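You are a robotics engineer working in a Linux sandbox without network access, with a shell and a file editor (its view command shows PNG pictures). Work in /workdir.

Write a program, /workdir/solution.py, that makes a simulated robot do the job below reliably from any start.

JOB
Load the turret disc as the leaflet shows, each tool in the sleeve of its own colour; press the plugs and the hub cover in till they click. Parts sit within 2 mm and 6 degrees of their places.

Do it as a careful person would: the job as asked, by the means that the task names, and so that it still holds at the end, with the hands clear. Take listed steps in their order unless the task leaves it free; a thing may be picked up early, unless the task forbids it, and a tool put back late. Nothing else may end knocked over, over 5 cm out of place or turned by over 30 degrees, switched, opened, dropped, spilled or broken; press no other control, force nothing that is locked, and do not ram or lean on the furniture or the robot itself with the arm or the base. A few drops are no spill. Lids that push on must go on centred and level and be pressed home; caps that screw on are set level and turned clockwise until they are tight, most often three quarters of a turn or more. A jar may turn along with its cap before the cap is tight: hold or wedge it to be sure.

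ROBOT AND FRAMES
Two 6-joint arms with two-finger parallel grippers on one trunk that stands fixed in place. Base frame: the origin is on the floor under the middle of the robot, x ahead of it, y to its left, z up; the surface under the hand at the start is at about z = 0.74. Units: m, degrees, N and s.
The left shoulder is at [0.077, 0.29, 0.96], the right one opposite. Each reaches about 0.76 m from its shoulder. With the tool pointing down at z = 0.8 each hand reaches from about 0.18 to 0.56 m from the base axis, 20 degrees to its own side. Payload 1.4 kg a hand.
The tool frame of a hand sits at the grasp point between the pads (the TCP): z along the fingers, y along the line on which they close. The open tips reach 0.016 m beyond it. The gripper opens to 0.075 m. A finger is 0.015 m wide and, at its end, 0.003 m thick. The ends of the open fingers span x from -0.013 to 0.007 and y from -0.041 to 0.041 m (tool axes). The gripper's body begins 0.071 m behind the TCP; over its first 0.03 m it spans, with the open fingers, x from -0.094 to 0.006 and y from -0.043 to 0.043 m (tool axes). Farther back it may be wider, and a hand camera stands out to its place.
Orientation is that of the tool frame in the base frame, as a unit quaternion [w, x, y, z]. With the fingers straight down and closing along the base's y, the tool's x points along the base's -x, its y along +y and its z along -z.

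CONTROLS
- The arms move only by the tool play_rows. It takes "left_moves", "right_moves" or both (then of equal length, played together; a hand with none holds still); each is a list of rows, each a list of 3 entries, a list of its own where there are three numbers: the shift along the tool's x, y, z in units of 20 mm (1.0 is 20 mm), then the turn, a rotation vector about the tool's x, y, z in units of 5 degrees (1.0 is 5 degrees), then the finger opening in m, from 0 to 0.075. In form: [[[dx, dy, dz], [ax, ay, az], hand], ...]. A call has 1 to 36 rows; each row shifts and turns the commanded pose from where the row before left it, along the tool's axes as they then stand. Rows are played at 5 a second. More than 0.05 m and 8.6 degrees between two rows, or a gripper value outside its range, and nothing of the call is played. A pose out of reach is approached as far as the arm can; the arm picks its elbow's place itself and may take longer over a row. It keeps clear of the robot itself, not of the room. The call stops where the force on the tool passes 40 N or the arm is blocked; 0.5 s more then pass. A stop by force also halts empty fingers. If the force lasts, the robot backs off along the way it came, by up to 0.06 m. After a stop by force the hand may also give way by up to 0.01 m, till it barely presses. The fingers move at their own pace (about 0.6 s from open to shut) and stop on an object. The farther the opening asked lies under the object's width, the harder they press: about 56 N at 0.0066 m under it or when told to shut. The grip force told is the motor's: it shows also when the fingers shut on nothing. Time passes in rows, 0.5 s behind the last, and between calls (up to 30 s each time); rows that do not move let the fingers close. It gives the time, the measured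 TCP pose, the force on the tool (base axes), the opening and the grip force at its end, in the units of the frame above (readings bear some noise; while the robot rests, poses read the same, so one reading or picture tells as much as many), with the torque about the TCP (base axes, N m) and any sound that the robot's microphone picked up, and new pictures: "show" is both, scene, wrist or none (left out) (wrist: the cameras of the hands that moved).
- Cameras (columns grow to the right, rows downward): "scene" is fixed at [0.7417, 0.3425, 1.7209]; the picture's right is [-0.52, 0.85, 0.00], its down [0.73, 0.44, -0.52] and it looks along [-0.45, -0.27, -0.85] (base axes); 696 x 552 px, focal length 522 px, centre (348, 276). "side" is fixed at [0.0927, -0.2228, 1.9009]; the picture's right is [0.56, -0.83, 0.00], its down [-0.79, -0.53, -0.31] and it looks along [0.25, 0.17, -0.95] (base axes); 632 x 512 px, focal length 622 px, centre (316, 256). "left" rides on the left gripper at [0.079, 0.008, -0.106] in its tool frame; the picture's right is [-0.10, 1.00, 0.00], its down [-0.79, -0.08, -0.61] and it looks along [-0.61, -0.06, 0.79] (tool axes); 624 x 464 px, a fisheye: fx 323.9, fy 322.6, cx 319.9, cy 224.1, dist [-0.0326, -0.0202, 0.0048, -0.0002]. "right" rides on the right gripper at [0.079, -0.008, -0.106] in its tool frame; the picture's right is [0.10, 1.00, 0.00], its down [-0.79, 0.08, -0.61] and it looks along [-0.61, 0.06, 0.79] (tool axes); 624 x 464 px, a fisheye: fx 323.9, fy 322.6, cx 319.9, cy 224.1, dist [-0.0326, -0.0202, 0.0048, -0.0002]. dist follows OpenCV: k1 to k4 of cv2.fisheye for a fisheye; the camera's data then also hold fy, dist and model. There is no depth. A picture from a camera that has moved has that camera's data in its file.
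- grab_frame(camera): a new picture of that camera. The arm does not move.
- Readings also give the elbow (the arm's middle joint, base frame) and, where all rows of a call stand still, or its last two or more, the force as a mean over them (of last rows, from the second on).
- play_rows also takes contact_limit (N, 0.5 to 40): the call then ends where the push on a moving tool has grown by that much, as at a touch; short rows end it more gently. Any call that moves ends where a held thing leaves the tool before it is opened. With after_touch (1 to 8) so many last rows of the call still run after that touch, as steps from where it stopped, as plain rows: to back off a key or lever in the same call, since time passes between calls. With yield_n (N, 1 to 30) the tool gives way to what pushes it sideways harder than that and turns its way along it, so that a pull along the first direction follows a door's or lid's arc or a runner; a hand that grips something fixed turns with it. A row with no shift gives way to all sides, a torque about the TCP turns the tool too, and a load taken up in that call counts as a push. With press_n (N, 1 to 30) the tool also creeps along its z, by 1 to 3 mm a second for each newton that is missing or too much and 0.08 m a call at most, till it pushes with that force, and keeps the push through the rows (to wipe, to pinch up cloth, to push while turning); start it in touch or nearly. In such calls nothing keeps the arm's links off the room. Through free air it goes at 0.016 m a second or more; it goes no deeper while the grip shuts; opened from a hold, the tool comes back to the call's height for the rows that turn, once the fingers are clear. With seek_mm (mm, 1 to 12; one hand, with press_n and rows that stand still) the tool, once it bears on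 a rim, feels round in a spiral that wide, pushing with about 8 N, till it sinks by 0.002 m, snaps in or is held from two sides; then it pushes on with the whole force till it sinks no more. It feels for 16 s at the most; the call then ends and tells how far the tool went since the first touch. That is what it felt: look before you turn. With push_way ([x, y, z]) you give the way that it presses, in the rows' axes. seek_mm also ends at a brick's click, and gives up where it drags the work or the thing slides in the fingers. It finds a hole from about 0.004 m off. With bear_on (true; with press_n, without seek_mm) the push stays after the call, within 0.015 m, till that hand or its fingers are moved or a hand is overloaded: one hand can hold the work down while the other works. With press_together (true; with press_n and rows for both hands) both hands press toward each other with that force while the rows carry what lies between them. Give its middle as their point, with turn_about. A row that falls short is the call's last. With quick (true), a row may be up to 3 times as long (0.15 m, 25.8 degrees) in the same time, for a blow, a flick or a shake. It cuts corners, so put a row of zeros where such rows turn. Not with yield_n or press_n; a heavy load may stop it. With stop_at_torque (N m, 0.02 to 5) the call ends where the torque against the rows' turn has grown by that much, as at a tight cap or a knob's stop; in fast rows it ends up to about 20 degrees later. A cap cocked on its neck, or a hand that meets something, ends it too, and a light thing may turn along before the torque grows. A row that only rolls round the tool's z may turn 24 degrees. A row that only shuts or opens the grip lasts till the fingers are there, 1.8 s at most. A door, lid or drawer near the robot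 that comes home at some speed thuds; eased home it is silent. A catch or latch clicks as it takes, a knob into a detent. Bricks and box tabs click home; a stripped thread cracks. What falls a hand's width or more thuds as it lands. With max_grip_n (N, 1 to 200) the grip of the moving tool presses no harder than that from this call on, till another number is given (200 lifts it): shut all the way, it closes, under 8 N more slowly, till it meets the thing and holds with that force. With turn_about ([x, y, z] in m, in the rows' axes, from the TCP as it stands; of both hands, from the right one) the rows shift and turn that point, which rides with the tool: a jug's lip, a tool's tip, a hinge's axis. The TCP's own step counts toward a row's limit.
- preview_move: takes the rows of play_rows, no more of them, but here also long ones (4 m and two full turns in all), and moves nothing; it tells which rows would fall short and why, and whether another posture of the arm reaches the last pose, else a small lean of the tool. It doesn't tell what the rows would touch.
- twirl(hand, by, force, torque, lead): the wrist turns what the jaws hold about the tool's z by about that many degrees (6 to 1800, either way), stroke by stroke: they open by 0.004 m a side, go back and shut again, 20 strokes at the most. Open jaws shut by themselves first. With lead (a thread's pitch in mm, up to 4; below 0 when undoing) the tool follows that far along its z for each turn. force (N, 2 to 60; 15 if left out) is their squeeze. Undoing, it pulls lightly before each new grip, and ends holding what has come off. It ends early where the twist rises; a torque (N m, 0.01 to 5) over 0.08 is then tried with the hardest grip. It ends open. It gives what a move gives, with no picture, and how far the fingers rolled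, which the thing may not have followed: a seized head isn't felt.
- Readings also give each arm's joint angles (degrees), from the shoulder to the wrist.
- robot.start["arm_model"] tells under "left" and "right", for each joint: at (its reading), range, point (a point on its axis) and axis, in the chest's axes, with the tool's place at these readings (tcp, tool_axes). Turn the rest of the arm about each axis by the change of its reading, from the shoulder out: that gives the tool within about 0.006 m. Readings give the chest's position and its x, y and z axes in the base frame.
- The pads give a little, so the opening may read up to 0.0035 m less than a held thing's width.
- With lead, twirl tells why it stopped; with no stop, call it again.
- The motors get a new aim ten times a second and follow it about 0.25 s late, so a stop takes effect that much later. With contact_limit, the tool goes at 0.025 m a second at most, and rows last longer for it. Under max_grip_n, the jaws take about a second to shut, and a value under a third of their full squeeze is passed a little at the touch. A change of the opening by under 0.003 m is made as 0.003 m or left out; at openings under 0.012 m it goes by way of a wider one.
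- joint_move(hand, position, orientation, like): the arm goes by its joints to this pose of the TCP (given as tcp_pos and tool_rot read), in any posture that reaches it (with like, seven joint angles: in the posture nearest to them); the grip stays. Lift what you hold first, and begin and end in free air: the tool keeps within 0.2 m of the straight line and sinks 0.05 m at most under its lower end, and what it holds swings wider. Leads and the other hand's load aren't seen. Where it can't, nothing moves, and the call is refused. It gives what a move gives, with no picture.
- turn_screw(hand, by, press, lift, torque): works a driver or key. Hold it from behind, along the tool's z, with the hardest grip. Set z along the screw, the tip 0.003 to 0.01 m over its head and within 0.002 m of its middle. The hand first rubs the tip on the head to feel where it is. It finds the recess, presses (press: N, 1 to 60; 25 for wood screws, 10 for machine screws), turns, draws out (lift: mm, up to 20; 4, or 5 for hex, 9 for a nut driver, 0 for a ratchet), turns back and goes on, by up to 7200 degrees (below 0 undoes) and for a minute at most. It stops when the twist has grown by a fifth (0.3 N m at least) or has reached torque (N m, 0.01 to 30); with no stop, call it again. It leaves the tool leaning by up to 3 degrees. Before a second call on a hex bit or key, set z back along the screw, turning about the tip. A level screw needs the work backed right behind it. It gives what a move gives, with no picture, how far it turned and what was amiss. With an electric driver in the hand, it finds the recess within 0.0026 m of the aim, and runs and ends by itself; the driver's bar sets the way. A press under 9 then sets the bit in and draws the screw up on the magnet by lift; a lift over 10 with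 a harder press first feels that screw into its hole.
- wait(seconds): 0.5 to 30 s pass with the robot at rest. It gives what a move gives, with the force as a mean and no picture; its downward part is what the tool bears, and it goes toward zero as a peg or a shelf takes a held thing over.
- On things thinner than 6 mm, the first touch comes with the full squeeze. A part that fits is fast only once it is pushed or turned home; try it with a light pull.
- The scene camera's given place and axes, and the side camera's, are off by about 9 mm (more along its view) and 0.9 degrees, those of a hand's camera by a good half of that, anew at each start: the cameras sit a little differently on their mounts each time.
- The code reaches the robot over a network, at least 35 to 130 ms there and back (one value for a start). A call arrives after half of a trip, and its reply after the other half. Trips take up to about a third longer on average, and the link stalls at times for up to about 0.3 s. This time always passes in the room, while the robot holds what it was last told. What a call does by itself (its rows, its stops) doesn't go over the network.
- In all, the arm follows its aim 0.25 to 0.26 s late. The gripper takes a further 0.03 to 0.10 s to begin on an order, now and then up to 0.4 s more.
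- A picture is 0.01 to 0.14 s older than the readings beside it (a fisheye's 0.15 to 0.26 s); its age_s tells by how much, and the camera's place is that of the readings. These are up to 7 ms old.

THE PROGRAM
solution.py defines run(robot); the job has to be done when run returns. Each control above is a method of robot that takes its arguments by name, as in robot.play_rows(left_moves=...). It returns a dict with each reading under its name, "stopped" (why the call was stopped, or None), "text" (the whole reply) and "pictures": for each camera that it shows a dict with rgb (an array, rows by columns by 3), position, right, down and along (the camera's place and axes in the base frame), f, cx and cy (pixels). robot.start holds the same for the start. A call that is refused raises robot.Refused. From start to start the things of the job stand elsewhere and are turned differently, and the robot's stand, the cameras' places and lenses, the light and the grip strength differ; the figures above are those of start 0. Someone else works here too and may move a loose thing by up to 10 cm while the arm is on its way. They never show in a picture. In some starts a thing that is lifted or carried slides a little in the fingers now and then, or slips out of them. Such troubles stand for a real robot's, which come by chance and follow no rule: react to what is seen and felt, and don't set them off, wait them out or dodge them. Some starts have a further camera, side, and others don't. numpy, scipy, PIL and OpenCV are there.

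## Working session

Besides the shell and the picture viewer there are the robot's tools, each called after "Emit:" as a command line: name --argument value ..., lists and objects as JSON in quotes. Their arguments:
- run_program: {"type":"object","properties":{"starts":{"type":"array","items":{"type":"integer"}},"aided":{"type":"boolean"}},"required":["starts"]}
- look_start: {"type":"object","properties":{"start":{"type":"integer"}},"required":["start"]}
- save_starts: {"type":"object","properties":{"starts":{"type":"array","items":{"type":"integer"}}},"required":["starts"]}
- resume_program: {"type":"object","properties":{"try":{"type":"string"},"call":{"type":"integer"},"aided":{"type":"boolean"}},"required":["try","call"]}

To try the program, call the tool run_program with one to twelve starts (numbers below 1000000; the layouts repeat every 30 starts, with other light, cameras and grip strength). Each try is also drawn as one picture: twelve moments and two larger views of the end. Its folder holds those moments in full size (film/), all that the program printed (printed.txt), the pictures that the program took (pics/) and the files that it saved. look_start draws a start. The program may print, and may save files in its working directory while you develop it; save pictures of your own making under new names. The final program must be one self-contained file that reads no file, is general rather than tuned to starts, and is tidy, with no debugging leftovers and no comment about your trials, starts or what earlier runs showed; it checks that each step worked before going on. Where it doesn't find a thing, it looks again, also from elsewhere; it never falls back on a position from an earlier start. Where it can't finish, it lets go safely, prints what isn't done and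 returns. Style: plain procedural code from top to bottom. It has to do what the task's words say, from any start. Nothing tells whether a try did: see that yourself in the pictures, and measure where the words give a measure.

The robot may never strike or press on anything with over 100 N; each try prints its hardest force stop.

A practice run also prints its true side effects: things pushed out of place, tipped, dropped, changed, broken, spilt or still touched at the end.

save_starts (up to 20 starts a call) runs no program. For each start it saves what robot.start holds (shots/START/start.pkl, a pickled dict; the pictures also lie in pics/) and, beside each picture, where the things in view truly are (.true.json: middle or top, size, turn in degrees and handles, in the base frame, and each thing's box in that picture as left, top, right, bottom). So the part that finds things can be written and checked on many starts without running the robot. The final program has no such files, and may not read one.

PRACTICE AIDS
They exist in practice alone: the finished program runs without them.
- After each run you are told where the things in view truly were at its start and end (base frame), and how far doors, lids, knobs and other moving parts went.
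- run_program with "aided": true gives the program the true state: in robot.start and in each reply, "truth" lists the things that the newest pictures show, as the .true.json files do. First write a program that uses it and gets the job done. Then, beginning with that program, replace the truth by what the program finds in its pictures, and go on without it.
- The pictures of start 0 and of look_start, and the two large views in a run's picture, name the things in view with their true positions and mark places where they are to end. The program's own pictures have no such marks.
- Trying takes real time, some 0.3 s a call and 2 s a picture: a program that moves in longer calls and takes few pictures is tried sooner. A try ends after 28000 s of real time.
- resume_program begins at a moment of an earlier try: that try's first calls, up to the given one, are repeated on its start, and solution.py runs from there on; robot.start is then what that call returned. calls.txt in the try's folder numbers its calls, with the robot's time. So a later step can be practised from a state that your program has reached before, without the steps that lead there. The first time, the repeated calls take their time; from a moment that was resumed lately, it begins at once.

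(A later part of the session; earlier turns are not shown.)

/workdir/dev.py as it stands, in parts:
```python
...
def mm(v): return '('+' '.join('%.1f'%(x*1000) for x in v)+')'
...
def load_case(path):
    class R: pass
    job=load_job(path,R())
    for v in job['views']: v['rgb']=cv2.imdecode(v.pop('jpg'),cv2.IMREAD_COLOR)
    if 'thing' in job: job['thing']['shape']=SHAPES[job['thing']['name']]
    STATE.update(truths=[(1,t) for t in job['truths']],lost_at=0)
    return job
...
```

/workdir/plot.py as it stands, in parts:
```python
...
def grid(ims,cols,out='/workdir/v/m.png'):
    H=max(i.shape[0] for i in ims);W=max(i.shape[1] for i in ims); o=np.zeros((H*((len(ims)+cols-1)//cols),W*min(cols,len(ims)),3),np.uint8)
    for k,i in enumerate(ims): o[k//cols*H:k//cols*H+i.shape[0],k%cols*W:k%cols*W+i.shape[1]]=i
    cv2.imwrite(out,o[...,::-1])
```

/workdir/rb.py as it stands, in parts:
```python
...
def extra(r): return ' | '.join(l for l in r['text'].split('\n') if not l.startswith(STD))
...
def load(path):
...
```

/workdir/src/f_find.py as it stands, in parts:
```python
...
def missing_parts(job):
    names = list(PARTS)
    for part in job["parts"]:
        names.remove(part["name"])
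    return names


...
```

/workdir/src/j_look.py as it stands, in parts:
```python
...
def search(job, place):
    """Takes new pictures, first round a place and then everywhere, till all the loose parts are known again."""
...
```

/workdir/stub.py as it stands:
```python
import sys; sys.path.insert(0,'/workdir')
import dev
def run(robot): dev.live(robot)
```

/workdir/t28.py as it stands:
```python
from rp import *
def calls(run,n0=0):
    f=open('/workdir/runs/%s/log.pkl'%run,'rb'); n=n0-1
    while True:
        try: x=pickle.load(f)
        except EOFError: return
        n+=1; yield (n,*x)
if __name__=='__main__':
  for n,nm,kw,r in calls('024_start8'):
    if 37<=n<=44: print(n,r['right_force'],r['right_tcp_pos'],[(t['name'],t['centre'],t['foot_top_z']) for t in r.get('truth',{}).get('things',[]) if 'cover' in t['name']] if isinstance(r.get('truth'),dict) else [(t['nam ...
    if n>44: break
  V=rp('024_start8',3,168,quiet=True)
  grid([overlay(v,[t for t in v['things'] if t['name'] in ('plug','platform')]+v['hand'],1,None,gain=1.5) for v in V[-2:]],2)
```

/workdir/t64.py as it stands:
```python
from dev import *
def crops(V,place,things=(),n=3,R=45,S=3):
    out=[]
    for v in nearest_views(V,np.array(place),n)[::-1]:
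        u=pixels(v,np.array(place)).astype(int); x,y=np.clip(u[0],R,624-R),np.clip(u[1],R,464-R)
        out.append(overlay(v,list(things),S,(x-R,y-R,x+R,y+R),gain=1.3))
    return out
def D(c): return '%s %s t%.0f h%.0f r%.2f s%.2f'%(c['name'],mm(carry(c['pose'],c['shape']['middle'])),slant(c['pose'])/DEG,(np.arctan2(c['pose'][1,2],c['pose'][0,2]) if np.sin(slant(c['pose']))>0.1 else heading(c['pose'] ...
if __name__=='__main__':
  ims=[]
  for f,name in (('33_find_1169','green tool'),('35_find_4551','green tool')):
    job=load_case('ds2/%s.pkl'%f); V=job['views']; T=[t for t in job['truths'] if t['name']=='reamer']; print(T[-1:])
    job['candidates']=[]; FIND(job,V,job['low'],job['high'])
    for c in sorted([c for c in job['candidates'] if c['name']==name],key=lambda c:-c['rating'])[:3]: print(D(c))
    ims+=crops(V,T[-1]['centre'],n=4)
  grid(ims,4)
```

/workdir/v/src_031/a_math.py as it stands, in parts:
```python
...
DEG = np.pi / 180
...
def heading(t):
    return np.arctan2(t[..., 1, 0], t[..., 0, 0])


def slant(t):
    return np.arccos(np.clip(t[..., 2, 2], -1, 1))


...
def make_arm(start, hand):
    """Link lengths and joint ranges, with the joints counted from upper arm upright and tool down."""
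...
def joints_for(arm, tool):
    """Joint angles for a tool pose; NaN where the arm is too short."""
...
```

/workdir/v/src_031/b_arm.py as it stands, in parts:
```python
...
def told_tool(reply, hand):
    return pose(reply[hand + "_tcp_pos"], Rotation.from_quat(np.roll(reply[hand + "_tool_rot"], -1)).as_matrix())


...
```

View /workdir/runs/032_start100/film.png

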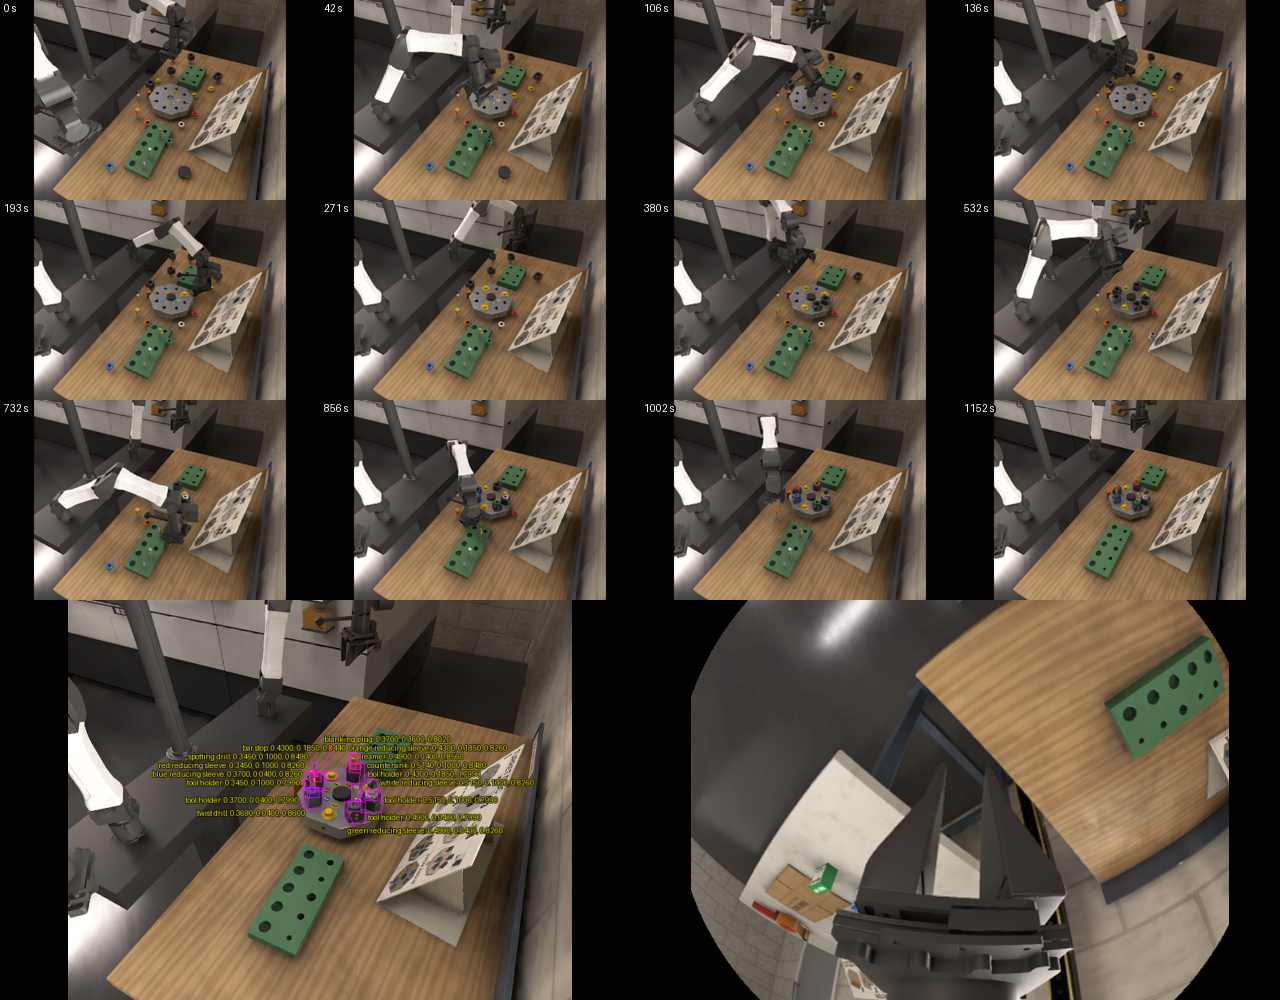

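```bash
cd /workdir && cp solution.py v/solution_032.py && cat v/t65.txt; cut -c1-330 v/t66.txt
```

```text
33_find_1169 ['(464.9 -182.3 758.0)', '(508.9 -178.3 758.0)', '(508.9 -274.3 836.0)', '(316.9 -154.3 782.0)', '(512.9 -338.3 836.0)']
   green tool (485.7 -166.6 752.3) t84 h88 r0.59 s0.43
   green tool (456.4 -177.2 764.7) t112 h87 r0.37 s0.43
   green tool (509.6 -277.2 836.6) t113 h174 r0.18 s0.26
35_find_4551 ['(275.1 -217.9 782.0)']
   green tool (277.1 -218.7 789.6) t180 h-135 r0.69 s0.75
45_find_0177 ['(463.6 -165.4 824.0)']
   plug (405.8 417.8 753.5) t0 h0 r0.10 s0.38
   plug (457.2 -166.5 834.4) t92 h-73 r-0.27 s0.34
31_find_0694 ['(724.6 -123.5 800.0)', '(632.6 24.5 752.0)', '(388.6 88.5 812.0)', '(536.6 100.5 806.0)', '(460.6 96.5 806.0)']
   white sleeve (724.8 -106.2 754.6) t82 h7 r1.11 s0.49
   white sleeve (641.7 33.6 752.5) t29 h-91 r0.81 s0.48
   white sleeve (633.4 29.0 758.0) t0 h-0 r0.62 s0.39
_start19_290 5 12s ['holder (315.1 62.8 762.3) t90 h-66 r1.25 s0.71']  ['holder (315.2 62.6 762.0) t90 h-66 r1.20 s0.71']
_start19_383 5 1s ['holder (252.0 -251.7 775.1) t0 h178 r1.23 s0.76']  ['holder (252.0 -251.7 775.1) t0 h178 r1.23 s0.76']
_start19_499 5 0s ['orange sleeve (429.4 -119.6 826.1) t0 h89 r1.67 s0.79']  ['orange sleeve (429.4 -119.6 826.1) t0 h89 r1.67 s0.80']
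8_start20_33 5 0s ['white sleeve (300.1 -226.8 758.1) t0 h-0 r1.44 s0.77']  ['white sleeve (300.1 -226.9 758.1) t0 h-0 r1.44 s0.78']
_start22_163 5 1s ['holder (363.0 294.0 775.0) t0 h88 r1.41 s0.81']  ['holder (363.0 294.0 775.0) t0 h88 r1.41 s0.81']
_start22_316 5 12s ['white sleeve (346.3 -45.1 754.6) t82 h60 r1.46 s0.70']  []
_start22_337 20 9s ['white sleeve (346.3 -45.2 754.6) t83 h61 r1.48 s0.73']  []
_start22_343 5 11s ['white sleeve (346.3 -45.3 754.6) t82 h61 r1.50 s0.74']  []
_start22_364 20 8s ['white sleeve (346.2 -45.2 754.6) t82 h60 r1.49 s0.74']  ['white sleeve (177.2 -313.9 758.5) t93 h0 r0.70 s0.60']
_start22_373 4 0s [] MISSING ['white sleeve'] []
_start22_394 20 10s ['white sleeve (346.3 -45.2 754.6) t82 h60 r1.51 s0.75']  []
_start22_400 5 20s ['white sleeve (346.2 -45.3 754.6) t82 h60 r1.49 s0.75']  []
_start22_421 20 17s ['white sleeve (346.3 -45.2 754.6) t82 h60 r1.47 s0.72']  []
_start24_118 5 0s ['plug (700.1 436.3 753.5) t0 h0 r1.67 s0.85']  ['plug (700.1 436.3 753.5) t0 h0 r1.67 s0.85']
_start24_123 5 0s ['plug (700.1 436.4 753.5) t0 h0 r1.65 s0.84']  ['plug (700.2 436.4 753.5) t0 h0 r1.65 s0.84']
8_start24_33 5 0s ['white sleeve (400.6 -202.0 758.1) t0 h-0 r1.55 s0.81']  ['white sleeve (400.6 -202.0 758.1) t0 h-0 r1.55 s0.81']
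_start25_142 5 14s ['holder (364.1 143.1 762.0) t90 h-36 r1.27 s0.67']  ['holder (364.1 143.1 761.9) t90 h-36 r1.27 s0.67']
_start26_124 5 4s ['holder (351.2 529.4 762.0) t90 h41 r1.39 s0.75']  ['holder (351.3 529.4 762.0) t90 h41 r1.39 s0.75']
_start26_216 5 14s ['holder (554.6 267.5 808.0) t18 h44 r1.21 s0.77']  ['holder (551.5 268.9 811.0) t18 h36 r1.05 s0.67']
_start26_372 5 3s ['white sleeve (579.7 -63.9 754.6) t82 h-154 r1.40 s0.80']  ['white sleeve (559.7 -78.5 758.0) t0 h0 r0.87 s0.63']
_start26_382 5 12s ['white sleeve (579.8 -64.5 754.6) t82 h-156 r1.45 s0.78']  ['white sleeve (557.9 -68.6 755.5) t92 h-2 r1.26 s0.66']
_start26_388 5 12s ['white sleeve (579.7 -64.5 754.6) t82 h-156 r1.40 s0.79']  ['white sleeve (560.7 -67.1 754.6) t82 h-10 r1.19 s0.59']
_start26_394 5 11s ['white sleeve (579.6 -64.5 754.6) t82 h-156 r1.38 s0.78']  ['white sleeve (557.2 -69.2 756.2) t93 h-1 r1.23 s0.66']
```

```bash
cd /workdir && export OMP_NUM_THREADS=1 OPENBLAS_NUM_THREADS=1 && cp stub.py solution.py && cat > t67.py <<'E'
from t64 import *
job=load_case('ds2/33_find_1169.pkl'); print([t for t in job['truths'] if t['name']=='reamer'][-1:])
job=load_case('ds2/31_find_0694.pkl'); print([t for t in job['truths'] if 'white' in t['name']][-1:])
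E
python t67.py; cat ov.sh lg.sh rp.py sub.py; ./ov.sh 031_start33 | tail -25
```

```text
[{'name': 'reamer', 'centre': [0.314, -0.166, 0.79], 'size': [0.015, 0.015, 0.1], 'yaw': -61.0, 'tilt': 0, 'foot_top_z': [0.74, 0.84]}]
[{'name': 'white reducing sleeve', 'centre': [0.643, 0.027, 0.755], 'size': [0.032, 0.032, 0.036], 'yaw': 6.0, 'tilt': 82, 'foot_top_z': [0.735, 0.774]}]
#!/bin/bash
# one line per step of a run
awk '/STEP/{if(s)print s" calls "$1-n0; s=$3" "$4" "$5" @"$1":"; n0=$1} /DRILL/{s=s" D"} /left the tool/{s=s" slip"} / found /{match($0,/tilt [0-9]+/); s=s" f"substr($0,RSTART+5,RLENGTH-5)} /PLAN/{if($0~/NONE/)s=s" none"; else if($0~/STAGED/)s=s" S"; else s=s" P"} /SHOVE/{if($0!~/NONE/)s=s" shove"} /EARLY/{s=s" early"} /missing \[.+\]/{s=s" ?"} /FAILED/{s=s" FAILED"} /REFUSED/{s=s" REF"} /Traceback/{s=s" CRASH"} /Stopped/{s=s" STOPPED"} /END/{print s" calls "$1-n0; print}' runs/$1/out.txt | cut -c1-${2:-190} | grep -v ': P calls' | grep -v ': S P calls'
#!/bin/bash
awk -v a=$2 -v b=$3 '$1+0>=a&&$1+0<=b' /workdir/runs/$1/out.txt | grep -vE "${4:-travel|observe}" | tr -s ' ' | cut -c1-${5:-130}
"""python rp.py run step [stopcall] : replays a logged run from a checkpoint"""
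from dev import *
import dev
def rp(run,k,stop=10**9,upto=99,n0=0,quiet=False,drops=0):
    import importlib
    STATE['views']=[]; saved=(lib.do_step,lib.survey); out=sys.stdout
    if quiet: sys.stdout=open('/dev/null','w')
    drive(Replay(run,n0,stop),resume=('/workdir/runs/%s/ck%02d.pkl'%(run,k),k) if k>=0 else None,upto=upto,drops=drops)
    lib.do_step,lib.survey=saved; sys.stdout=out
    return STATE['views']
if __name__=='__main__': rp(sys.argv[1],*map(int,sys.argv[2:]))
def sub(p,a,b):
    p='/workdir/'+p if '/' in p or p.endswith('.py') else __import__('glob').glob('/workdir/src/%s_*.py'%p)[0]
    s=open(p).read(); assert s.count(a)>=1,(p,a); open(p,'w').write(s.replace(a,b))
3 plug 7 @106: P D ? ? none ? ? none ? ? none FAILED calls 96
4 holder 4 @202: P D f90 ? ? S P calls 88
5 holder 3 @290: S D f0 ? ? S P calls 90
8 holder 0 @451: none shove f90 ? ? S S P calls 110
9 white sleeve @561: P D ? ? none ? ? none ? ? none FAILED calls 99
10 green sleeve @660: P D f0 ? ? P calls 69
11 blue sleeve @729: P D f0 ? ? P calls 68
12 orange sleeve @797: P D f82 ? ? none shove f82 ? ? none shove f82 ? ? none shove f83 ? ? S P calls 207
13 red sleeve @1004: P D f64 ? ? S S P calls 115
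14 white tool @1119: calls 0
16 green tool @1148: P D ? f0 ? none ? f0 ? none ? f0 ? none FAILED calls 110
18 blue tool @1281: P D f63 f97 ? ? S P calls 102
1383 END sim 3500 real 3219 cpu 733
```

View /workdir/v/m.png

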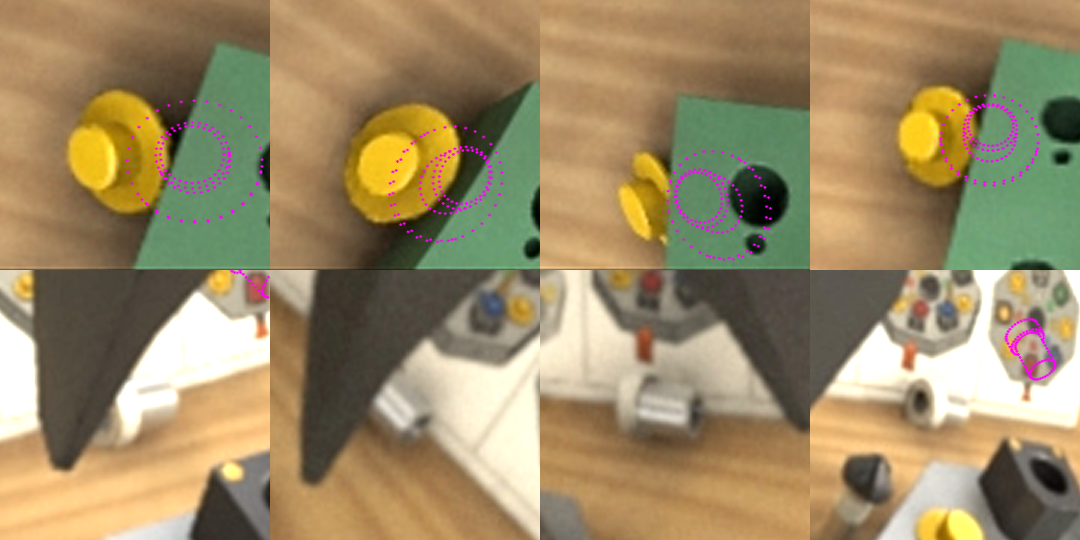

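```bash
cd /workdir && export OMP_NUM_THREADS=1 OPENBLAS_NUM_THREADS=1 && cat > t67.py <<'E'
from t64 import *
job=load_case('ds2/45_find_0177.pkl'); print([(mm(p['pose'][:3,3]),round(slant(p['pose'])/DEG),p['done']) for p in job['parts'] if p['name']=='plug'],missing_parts(job))
job=load_case('ds2/31_find_0694.pkl'); print([(t['name'],mm(t['pose'][:3,3]),round(heading(t['pose'])/DEG)) for t in job['fixtures']])
job=load_case('ds2/33_find_1169.pkl'); print([(t['name'],mm(t['pose'][:3,3]),round(heading(t['pose'])/DEG)) for t in job['fixtures']])
ims=crops(job['views'],(0.4649,-0.1823,0.758),job['fixtures'][3:5],n=4)+crops(job['views'],(0.314,-0.166,0.79),n=4); grid(ims,4)
E
python t67.py; tail -5 v/t66.txt | cut -c1-200
```

```text
[('(434.9 127.3 788.0)', 0, True), ('(403.5 436.4 740.0)', 0, False)] ['plug']
[('table', '(426.1 52.8 740.0)', 0), ('platform', '(0.0 0.0 740.0)', 0), ('pointer', '(426.1 52.8 740.0)', 0), ('tool rack', '(457.4 -244.5 740.1)', 1), ('holder rack', '(456.0 343.0 740.1)', 0), ('leaflet', '(650.9 90.3 740.3)', 1)]
[('table', '(478.4 -32.5 740.0)', 2), ('platform', '(0.0 0.0 740.0)', 0), ('pointer', '(478.4 -32.5 740.0)', 2), ('tool rack', '(518.0 -329.1 740.1)', 2), ('holder rack', '(500.0 258.8 740.1)', 2), ('leaflet', '(700.8 -46.5 740.1)', 2)]
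_start26_216 5 14s ['holder (554.6 267.5 808.0) t18 h44 r1.21 s0.77']  ['holder (551.5 268.9 811.0) t18 h36 r1.05 s0.67']
_start26_372 5 3s ['white sleeve (579.7 -63.9 754.6) t82 h-154 r1.40 s0.80']  ['white sleeve (559.7 -78.5 758.0) t0 h0 r0.87 s0.63']
_start26_382 5 12s ['white sleeve (579.8 -64.5 754.6) t82 h-156 r1.45 s0.78']  ['white sleeve (557.9 -68.6 755.5) t92 h-2 r1.26 s0.66']
_start26_388 5 12s ['white sleeve (579.7 -64.5 754.6) t82 h-156 r1.40 s0.79']  ['white sleeve (560.7 -67.1 754.6) t82 h-10 r1.19 s0.59']
_start26_394 5 11s ['white sleeve (579.6 -64.5 754.6) t82 h-156 r1.38 s0.78']  ['white sleeve (557.2 -69.2 756.2) t93 h-1 r1.23 s0.66']
```

View /workdir/v/m.png

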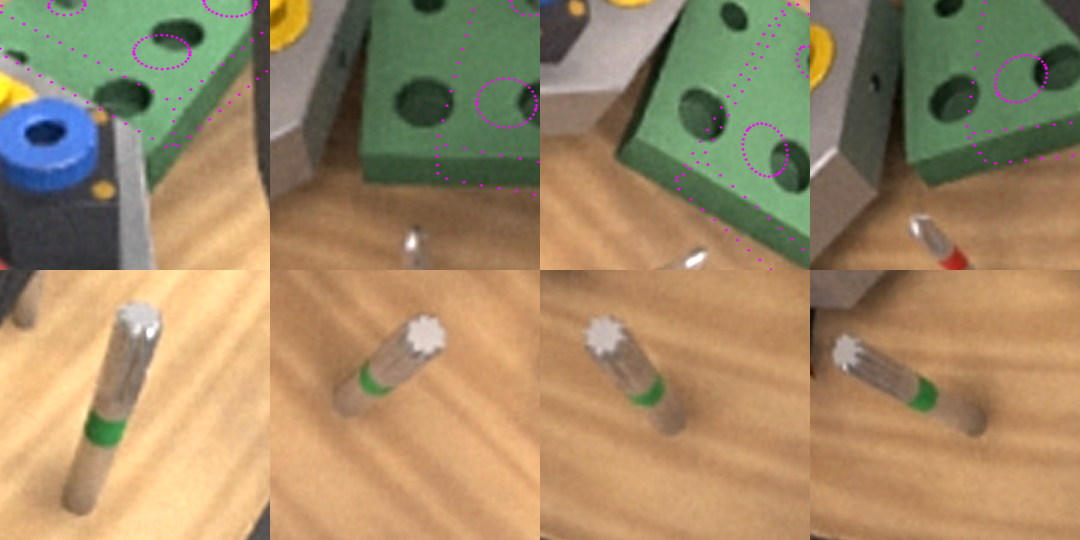

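```bash
cd /workdir && ./lg.sh 031_start33 797 1003 'travel|observe|confirm|grip|dip|slide' 170 | head -50; grep -i -h "side effects\|pushed" runs/031_start*/printed.txt 2>/dev/null | head; ls runs/031_start33
```

```text
 797 seated? (0.3 -0.3 -0.5) [0.2 0.0 -0.0] 0.79 0.90
 797 STEP 12 orange sleeve 6 sim 1919 real 1778 cpu 324
 799 PLAN orange sleeve 6 right c7.8 lean38 j456 -39,32,59>-71,4,8 gap8 at (608.3 -116.3 740.0)
 807 down (-0.1 0.8 9.1)
 809 shut (-0.3 0.5 -0.2) width 30.4
 811 DRILL orange sleeve (600.1 -117.8 795.9)
 813 LOST orange sleeve
 820 found orange sleeve (694.9 -218.7 752.3) tilt 82 rating 1.00 share 0.74 TRUE off (-5.4 -24.4 0.4) tilt 82
 820 missing ['plug', 'white sleeve']
 843 missing ['plug', 'white sleeve']
 843 in the way [] 
 843 PLAN orange sleeve 6 NONE
 845 SHOVE right c72.8 way-150 lean50 j3-6 -37,-74,24,26 tip(18.2 10.5 14.6) at (694.1 -239.2 754.9)
 849 down (0.6 -0.9 1.0)
 851 shoved (-32.0 -12.6 -0.5)
 852 shoved (-28.6 -14.1 1.9)
 852 LOST orange sleeve
 859 found orange sleeve (660.0 -229.4 752.2) tilt 82 rating 1.46 share 0.77 TRUE off (-5.1 -23.8 0.4) tilt 82
 859 missing ['plug', 'white sleeve']
 881 missing ['plug', 'white sleeve']
 881 in the way [] 
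 881 PLAN orange sleeve 6 NONE
 883 SHOVE right c63.3 way-165 lean30 j3-6 -37,-59,-7,-84 tip(31.9 8.5 -4.9) at (660.3 -249.6 754.9)
 886 LOST orange sleeve
 892 found orange sleeve (670.0 -228.5 752.2) tilt 82 rating 1.37 share 0.75 TRUE off (-5.8 -23.8 0.4) tilt 82
 892 missing ['plug', 'white sleeve']
 915 missing ['plug', 'white sleeve']
 915 in the way [] 
 915 PLAN orange sleeve 6 NONE
 918 SHOVE right c64.8 way135 lean38 j3-6 -31,-70,9,65 tip(25.5 -25.5 -3.3) at (672.0 -248.3 754.9)
 924 down (-0.0 -1.0 3.1)
 926 shoved (-22.9 19.0 -2.7)
 927 shoved (-22.8 19.3 -1.8)
 927 LOST orange sleeve
 933 found orange sleeve (625.6 -203.6 752.3) tilt 83 rating 1.49 share 0.78 TRUE off (-4.1 -23.1 0.4) tilt 82
 933 missing ['plug', 'white sleeve']
 956 missing ['plug', 'white sleeve']
 959 in the way [] right c36.8 lean-82 j456 -41,1,97>-31,0,6 gap8 at (626.2 -203.6 752.3) STAGED (328.9 105.5)
 959 PLAN orange sleeve 6 right c36.8 lean-82 j456 -41,1,97>-31,0,6 gap8 at (626.2 -203.6 752.3) STAGED (328.9 105.5)
 965 down (0.8 1.7 8.6)
 968 shut (-0.6 -0.4 -0.5) width 30.7
 981 PLAN orange sleeve 6 right c8.4 lean-28 j456 -134,7,7>-26,27,-99 gap8 at (331.1 101.6 752.4)
 986 down (-1.4 -1.1 2.6)
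 990 shut (1.9 0.8 -0.1) width 30.7
1000 push (0.0 -5.8 -25.7)
calls.txt
ck00.pkl
ck01.pkl
ck02.pkl
ck03.pkl
ck04.pkl
ck05.pkl
ck06.pkl
ck07.pkl
ck08.pkl
ck09.pkl
ck10.pkl
ck11.pkl
ck12.pkl
ck13.pkl
ck14.pkl
ck15.pkl
ck16.pkl
ck17.pkl
ck18.pkl
film
film.png
log.pkl
out.txt
pics
printed.txt
solution.py
```

```bash
cd /workdir && export OMP_NUM_THREADS=1 OPENBLAS_NUM_THREADS=1 && cat > t68.py <<'E'
"""prints when things truly moved in an aided run: run name-regex"""
import pickle,sys,re,numpy as np
f=open('runs/%s/log.pkl'%sys.argv[1],'rb'); last={}; n=-1
while True:
    try: k,kw,r=pickle.load(f)
    except EOFError: break
    n+=1; T=r.get('truth') or []; T=T['things'] if isinstance(T,dict) else T
    for t in T if r['pictures'] else ():
        if re.search(sys.argv[2],t['name']):
            c=np.array(t['centre'])
            if t['name'] not in last or np.linalg.norm(c-last[t['name']][1])>0.002: print(last.get(t['name'],[0])[0],n,t['name'],c,t['tilt'])
            last[t['name']]=(n,c)
E
python t68.py 031_start33 'twist|reamer|spott' | head -30
```

```text
0 0 spotting drill [ 0.54  -0.458  0.786] 0
0 0 twist drill [ 0.54  -0.296  0.798] 0
0 0 reamer [ 0.54  -0.404  0.794] 0
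802 803 twist drill [ 0.543 -0.296  0.798] 4
803 815 twist drill [ 0.54  -0.296  0.798] 0
1053 1062 reamer [ 0.333 -0.168  0.93 ] 1
1062 1064 reamer [ 0.326 -0.161  0.796] 0
1064 1069 reamer [ 0.33  -0.162  0.79 ] 1
1076 1085 spotting drill [ 0.379 -0.228  0.924] 1
1085 1087 spotting drill [ 0.373 -0.225  0.786] 2
1087 1093 spotting drill [ 0.381 -0.227  0.783] 0
1098 1108 twist drill [ 0.544 -0.248  0.798] 0
1152 1164 reamer [ 0.314 -0.166  0.79 ] 0
1262 1271 spotting drill [ 0.398 -0.056  0.928] 0
1271 1273 spotting drill [ 0.393 -0.048  0.888] 1
1273 1281 spotting drill [ 0.395 -0.05   0.849] 0
1286 1298 twist drill [ 0.554 -0.248  0.772] 90
1336 1347 twist drill [0.33  0.076 0.885] 85
1347 1349 twist drill [0.322 0.076 0.75 ] 90
1349 1356 twist drill [0.328 0.077 0.746] 90
1361 1368 twist drill [ 0.418 -0.112  0.937] 1
1368 1370 twist drill [ 0.421 -0.11   0.898] 0
1370 1382 twist drill [ 0.42 -0.11  0.86] 0
```

```bash
cd /workdir && ./lg.sh 031_start33 1040 1120 'observe|confirm|grip|dip|slide' 170 | head -60
```

```text
1040 travel left 1 0 1 6
1041 travel left 1 0 1 6
1042 travel left 1 0 1 6
1043 travel left 1 0 1 6
1044 travel left 1 0 1 6
1046 missing ['plug', 'white sleeve']
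1046 travel left 1 0 1 6
1049 in the way ['green tool', 'red tool'] right c35.2 lean92 j456 -77,-4,-3>-53,26,103 gap8 at (482.2 -382.5 768.6) STAGED (338.1 -174.1)
1051 PLAN green tool 0 right c0.3 lean14 j456 -40,-1,0>-67,0,3 gap8 at (550.7 -383.3 744.4) STAGED (330.0 -150.0)
1051 travel right 1 0 1 6
1056 down (2.3 -0.9 9.0)
1059 shut (0.2 0.6 -0.9) width 13.9
1060 travel right 6 0 1 6
1071 in the way ['red tool'] right c32.5 lean80 j456 -52,-2,-3>-49,14,67 gap8 at (482.2 -382.5 768.6) STAGED (318.1 25.9)
1073 PLAN red tool 0 right c0.5 lean14 j456 -35,0,5>-64,0,2 gap8 at (552.7 -436.8 744.4) STAGED (380.0 -210.0)
1073 travel right 2 0 1 6
1078 down (-2.0 -0.4 5.6)
1082 shut (1.1 0.6 -2.2) width 9.0
1083 travel right 6 0 1 6
1095 PLAN red sleeve 0 right c11.6 lean62 j456 -14,0,-3>-131,-8,-2 gap8 at (482.2 -382.5 768.6)
1095 travel right 2 0 1 6
1102 down (0.9 0.1 6.1)
1104 shut (0.7 -0.1 0.3) width 30.7
1105 travel right 8 0 2 6
1106 ! None right hand out of reach, approached as far as the arm can: row 4 (row 4: joint 4 at its end (1 is at the shoulder); short by 0.012 m and 0.0 degrees) | stops 
1115 push (-4.3 -3.1 -15.9)
1119 seated? (-0.1 0.1 -0.4) [-0.3 -0.3 0.0] 0.68 0.69
1119 STEP 14 white tool 4 sim 2777 real 2535 cpu 536
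1119 STEP 15 orange tool 6 sim 2777 real 2535 cpu 536
```

```bash
cd /workdir && export OMP_NUM_THREADS=1 OPENBLAS_NUM_THREADS=1 && cat pv.py pc.py | head -30; cat > t69.py <<'E'
"""prints readings of calls a..b: run a b hand"""
import pickle,sys,numpy as np
from rb import extra
f=open('runs/%s/log.pkl'%sys.argv[1],'rb'); n=-1; h=sys.argv[4]
while n<int(sys.argv[3]):
    k,kw,r=pickle.load(f); n+=1
    if n>=int(sys.argv[2]) and h+'_force' in r: print(n,k[:4],len(kw.get(h+'_moves',[])),r[h+'_tcp_pos'],r[h+'_force'],r[h+'_width'],list(r['pictures']),r['stopped'] or '',[l[:80] for l in r['text'].split('\n') if 'heard' in l])
E
python t69.py 031_start33 1096 1109 right; python pv.py 031_start33:1098,1099,1108
```

```text
"""python pv.py run n... : the pictures of these calls"""
from t28 import *
def pics(run,ns,n0=0):
    out=[]
    for n,nm,kw,r in calls(run,n0):
        if n in ns:
            for c,p in r['pictures'].items(): out.append(label(np.clip(cv2.imdecode(p['png'],cv2.IMREAD_COLOR)[::-1,::-1]*1.3,0,255).astype(np.uint8),'%s %d %s'%(run,n,c)))
        if n>=max(ns): break
    return out
if __name__=='__main__':
    ims=[]
    for a in sys.argv[1:]: run,ns=a.split(':'); ims+=pics(run,list(map(int,ns.split(','))))
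    grid(ims,2)
"""python pc.py run:n,n ... : centre crops of the pictures of these calls"""
from pv import *
ims=[]
for a in sys.argv[1:]:
    run,ns=a.split(':'); ns=list(map(int,ns.split(',')))
    for n,im in zip(ns,pics(run,ns)): ims.append(label(im[90:350,130:490].copy(),'%s %d'%(run[-7:],n)))
grid(ims,3)
1096 play 3 [0.3857, -0.2338, 0.8758] [-0.8, 0.8, -1.2] 0.048 []  []
1097 play 18 [0.5058, -0.4089, 0.8816] [-0.3, 0.0, 1.0] 0.048 ['right']  []
1098 play 8 [0.5031, -0.4113, 0.8304] [-0.5, 0.7, 0.2] 0.048 ['right']  []
1099 play 3 [0.497, -0.4086, 0.8227] [13.9, -3.7, -1.4] 0.048 []  []
1100 play 3 [0.4989, -0.409, 0.8277] [-2.9, 0.6, -0.4] 0.048 []  []
1101 play 3 [0.502, -0.4084, 0.8307] [1.4, -1.6, 0.8] 0.048 []  []
1102 play 5 [0.5008, -0.4083, 0.8062] [-1.0, -1.0, -0.4] 0.048 []  []
1103 play 3 [0.5007, -0.4085, 0.8004] [-2.8, -0.3, 0.1] 0.048 []  []
1104 play 1 [0.5009, -0.4081, 0.8005] [1.9, -0.3, 1.2] 0.0307 []  []
1105 play 4 [0.5003, -0.4078, 0.8063] [-1.6, -0.5, -1.7] 0.0307 []  []
1106 play 9 [0.5083, -0.408, 0.8383] [7.3, -0.8, -0.8] 0.0307 []  []
1107 join 0 [0.5082, -0.4082, 0.8332] [4.0, -1.8, -2.2] 0.0307 []  []
1108 play 26 [0.3833, -0.0618, 0.9046] [0.9, -0.3, -0.6] 0.0307 ['right']  []
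1109 play 4 [0.3881, -0.0582, 0.8801] [-1.3, 0.4, -2.5] 0.0307 []  []
```

View /workdir/v/m.png

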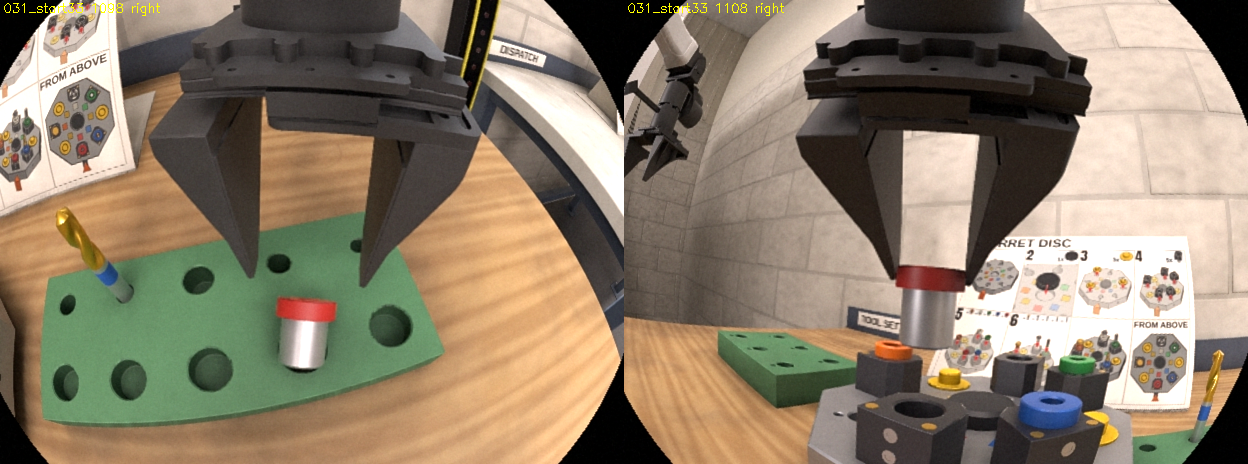

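```bash
cd /workdir && export OMP_NUM_THREADS=1 OPENBLAS_NUM_THREADS=1 && cat > t70.py <<'E'
from dev import *
f=open('runs/031_start33/log.pkl','rb'); n=-1
while n<1107:
    k,kw,r=pickle.load(f); n+=1
    if n==0: print(np.array(r['arm_model']['right']['range'])); A=make_arm(r,'right'); print(A['limits'].T/DEG)
    if n>=1105: print(n,r['right_joint angles'],joints_for(A,told_tool(r,'right'))/DEG,extra(r)[:400]); 
    if n==1106: print(np.array([np.r_[a,b] for a,b,c in kw['right_moves']]))
E
python t70.py; grep -h "out of reach" runs/03[01]_*/out.txt | grep -o "joint [0-9] at its end\|too far[a-z ]*" | sort | uniq -c; grep -c "out of reach" runs/03[01]_*/out.txt
```

```text
[[-148.  173.]
 [ -88.  118.]
 [   0.    0.]
 [   2.  175.]
 [ -88.   88.]
 [   2.  178.]
 [-118.  118.]]
[[-148.  -88.  -60. -178.  -88. -118.]
 [ 173.  118.   85.   -2.   88.  118.]]
1105 [-13.5, 67.9, 0.0, 39.7, 77.0, 91.6, 3.7] [-13.553  67.876 -50.279 -13.014  -1.548  -3.661] stops so far: 1
1106 [-13.3, 71.8, 0.0, 24.5, 87.5, 91.6, 3.2] [-13.285  71.625 -65.192  -2.661  -1.598  -3.223] right hand out of reach, approached as far as the arm can: row 4 (row 4: joint 4 at its end (1 is at the shoulder); short by 0.012 m and 0.0 degrees) | stops so far: 1
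[[-0.083  0.008 -0.179 -0.006 -0.004 -0.024]
 [-0.139  0.014 -0.355 -0.011 -0.007 -0.048]
 [-0.098  0.008 -0.556 -0.012 -0.017 -0.049]
 [ 0.08  -0.02  -1.08  -0.009 -0.128  0.002]
 [ 0.072 -0.019 -1.099 -0.025 -0.36   0.005]
 [ 0.037 -0.017 -1.1   -0.03  -0.424  0.006]
 [-0.005 -0.014 -1.101 -0.034 -0.488  0.007]
 [-0.044 -0.008 -0.88  -0.029 -0.41   0.005]
 [-0.033 -0.003 -0.439 -0.014 -0.205  0.003]]
1107 [-13.3, 71.2, 0.0, 26.8, 85.8, 91.6, 3.2] [-13.317  71.428 -63.606  -3.936  -1.606  -3.306] stops so far: 1
      3 joint 4 at its end
runs/030_start27/out.txt:0
runs/030_start28/out.txt:1
runs/030_start29/out.txt:0
runs/030_start40/out.txt:0
runs/030_start51/out.txt:0
runs/030_start52/out.txt:0
runs/030_start54/out.txt:0
runs/030_start56/out.txt:0
runs/031_start31/out.txt:0
runs/031_start33/out.txt:1
runs/031_start35/out.txt:0
runs/031_start41/out.txt:0
runs/031_start43/out.txt:17
runs/031_start45/out.txt:1
runs/031_start46/out.txt:2
runs/031_start58/out.txt:3
```

```bash
cd /workdir && grep -h -B1 "out of reach" runs/03[01]_*/out.txt | tr -s ' ' | sed 's/hand out of reach, approached as far as the arm can//; s/(1 is at the shoulder)//' | grep -v '^--' | cut -c1-130 | head -60
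```

```text
 448 travel right 7 0 1 6
 449 ! None right : row 3 (row 3: the arm would meet the robot's body; short by 0.008 m and 0.0 degrees)
1105 travel right 8 0 2 6
1106 ! None right : row 4 (row 4: joint 4 at its end ; short by 0.012 m and 0.0 degrees) | stops so far: 1
3939 confirm holder HIDDEN
3940 ! None right : row 7 (row 7: the arm would meet the robot's body; short by 0.011 m and 0.0 degrees)
3942 confirm holder HIDDEN
3944 ! stopped in row 6 (right hand): the force on the tool passed its limit at 42 N (the readings are from after the stop) (hand 
3946 down (-6.9 -10.6 88.6)
3947 ! stopped in row 4 (right hand): the force on the tool passed its limit at 44 N (the readings are from after the stop) (hand 
3949 ! None right : row 1 (row 1: the arm would meet the robot's body; short by 0.005 m and 0.0 degrees) | stops so far: 3, the ha
4024 confirm holder HIDDEN
4025 ! None right : row 9 (row 9: the arm would meet the robot's body; short by 0.005 m and 0.0 degrees) | stops so far: 3, the ha
4027 confirm holder HIDDEN
4029 ! stopped in row 6 (right hand): the force on the tool passed its limit at 41 N (the readings are from after the stop) (hand 
4031 down (-2.9 -0.6 87.3)
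4032 ! stopped in row 3 (right hand): the force on the tool passed its limit at 40 N (the readings are from after the stop) (hand 
4034 ! None right : row 1 (row 1: the arm would meet the robot's body; short by 0.005 m and 1.0 degrees) | stops so far: 5, the ha
4050 confirm holder HIDDEN
4051 ! None right : row 9 (row 9: the arm would meet the robot's body; short by 0.005 m and 0.0 degrees) | stops so far: 5, the ha
4053 confirm holder HIDDEN
4055 ! stopped in row 6 (right hand): the force on the tool passed its limit at 40 N (the readings are from after the stop) (hand 
4057 ! None right : row 1 (row 1: the arm would meet the robot's body; short by 0.004 m and 0.0 degrees) | stops so far: 6, the ha
4058 down (-5.4 -7.8 97.5)
4059 ! None right : row 1 (row 1: the arm would meet the robot's body; short by 0.005 m and 0.0 degrees) | stops so far: 6, the ha
4061 ! None right : row 1 (row 1: the arm would meet the robot's body; short by 0.004 m and 0.0 degrees) | stops so far: 6, the ha
4077 confirm holder HIDDEN
4078 ! None right : row 7 (row 7: the arm would meet the robot's body; short by 0.011 m and 0.0 degrees) | stops so far: 6, the ha
4080 confirm holder HIDDEN
4082 ! stopped in row 6 (right hand): the force on the tool passed its limit at 41 N (the readings are from after the stop) (hand 
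4084 down (-0.8 0.4 86.5)
4085 ! None right : row 2 (row 2: the arm would meet the robot's body; short by 0.007 m and 1.0 degrees) | stops so far: 7, the ha
4100 confirm holder HIDDEN
4101 ! None right : row 8 (row 8: the arm would meet the robot's body; short by 0.004 m and 0.0 degrees) | stops so far: 7, the ha
2139 travel left 3 0 3 6
2140 ! None left : row 3 (row 3: joint 4 at its end ; short by 0.009 m and 1.0 degrees)
1216 slide (2.6 -1.7 2.3)
1217 ! None right : row 4 (row 4: the arm would meet the robot's body; short by 0.007 m and 2.0 degrees)
1219 slide (1.0 -0.6 2.3)
1220 ! None right : row 4 (row 4: the arm would meet the robot's body; short by 0.013 m and 3.0 degrees)
7050 shut (0.4 -0.4 -0.7) width 30.7
7052 ! None right : row 5 (row 5: the arm would meet the robot's body; short by 0.009 m and 0.0 degrees) | stops so far: 13, the h
7053 DRILL blue sleeve (230.7 -237.5 792.3)
7054 ! None right : row 2 (row 2: the arm would meet the robot's body; short by 0.005 m and 0.0 degrees) | stops so far: 13, the h
7283 travel left 8 0 1 6
7284 ! None left : row 7 (row 7: joint 4 at its end ; short by 0.01 m and 0.0 degrees) | stops so far: 13, the hardest at 43 N
```

```bash
cd /workdir && export OMP_NUM_THREADS=1 OPENBLAS_NUM_THREADS=1 && ./lg.sh 031_start43 3880 3952 'observe|grip|dip|slide|travel' 150 | head -40; ls -la runs/031_start43/log.pkl; grep -c "stopped in row" runs/031_*/out.txt
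```

```text
3881 PLAN holder 1 left c1.1 lean14 j456 -32,-14,-73>-39,1,12 gap8 at (515.1 144.3 740.1)
3882 confirm holder (-0.1 -0.2 -0.0) 0.55 0.75 seen 0.87
3883 confirm holder (-0.0 -0.2 -0.1) 0.60 0.73 seen 0.89
3885 down (1.1 0.0 1.5)
3887 shut (-0.9 0.4 -0.3) width 43.9
3887 way out (5.0 0.0 2.0)
3903 seated? (-0.0 0.3 -0.3) [-0.6 -0.0 0.9] 0.74 0.79
3903 STEP 7 holder 6 sim 5928 real 5368 cpu 174
3905 PLAN holder 6 left c2.8 lean26 j456 -49,-3,-5>-56,-22,-51 gap8 at (629.1 251.6 740.4)
3907 confirm holder (0.1 0.0 -0.0) 0.78 0.82 seen 0.95
3908 confirm holder (0.0 0.0 -0.0) 0.77 0.80 seen 0.93
3909 down (3.0 -0.8 0.4)
3913 shut (-0.6 2.4 0.0) width 43.9
3915 ! stopped in row 7 (left hand): the held thing left the tool; the commanded pose is now the measured one stopped in row 7 (left hand): the held t
3917 LOST holder
3923 found holder (559.0 299.8 762.0) tilt 90 rating 1.38 share 0.78 TRUE off (-10.3 -14.8 0.1) tilt 90
3923 missing []
3926 not allowed left c35.6 lean-94 j456 -22,-1,25>-55,1,-33 gap4 at (559.0 299.8 762.0) STAGED (240.0 45.0)
3928 not allowed left c36.2 lean-88 j456 -33,0,26>-61,-2,-35 gap8 at (559.0 299.8 762.0) STAGED (240.0 45.0)
3930 not allowed left c41.1 lean-82 j456 -43,3,27>-67,-6,-37 gap8 at (559.0 299.8 762.0) STAGED (240.0 45.0)
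3932 not allowed left c42.3 lean-76 j456 -53,6,28>-73,-10,-39 gap4 at (559.0 299.8 762.0) STAGED (240.0 45.0)
3932 in the way [] 
3932 PLAN holder 6 NONE
3938 SHOVE right c92.1 way75 lean22 j3-6 -10,-53,16,-62 tip(-5.1 -42.1 1.5) at (176.9 245.1 761.9)
3939 confirm holder HIDDEN
3940 ! None right hand out of reach, approached as far as the arm can: row 7 (row 7: the arm would meet the robot's body; short by 0.011 m and 0.0 deg
3942 confirm holder HIDDEN
3944 ! stopped in row 6 (right hand): the force on the tool passed its limit at 42 N (the readings are from after the stop) (hand on the robot's body)
3946 down (-6.9 -10.6 88.6)
3947 ! stopped in row 4 (right hand): the force on the tool passed its limit at 44 N (the readings are from after the stop) (hand on the robot's body)
3949 ! None right hand out of reach, approached as far as the arm can: row 1 (row 1: the arm would meet the robot's body; short by 0.005 m and 0.0 deg
3950 LOST holder
-rw-r--r-- 1 agent agent 435049999 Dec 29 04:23 runs/031_start43/log.pkl
runs/031_start31/out.txt:1
runs/031_start33/out.txt:1
runs/031_start35/out.txt:3
runs/031_start41/out.txt:0
runs/031_start43/out.txt:7
runs/031_start45/out.txt:1
runs/031_start46/out.txt:1
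runs/031_start58/out.txt:14
```

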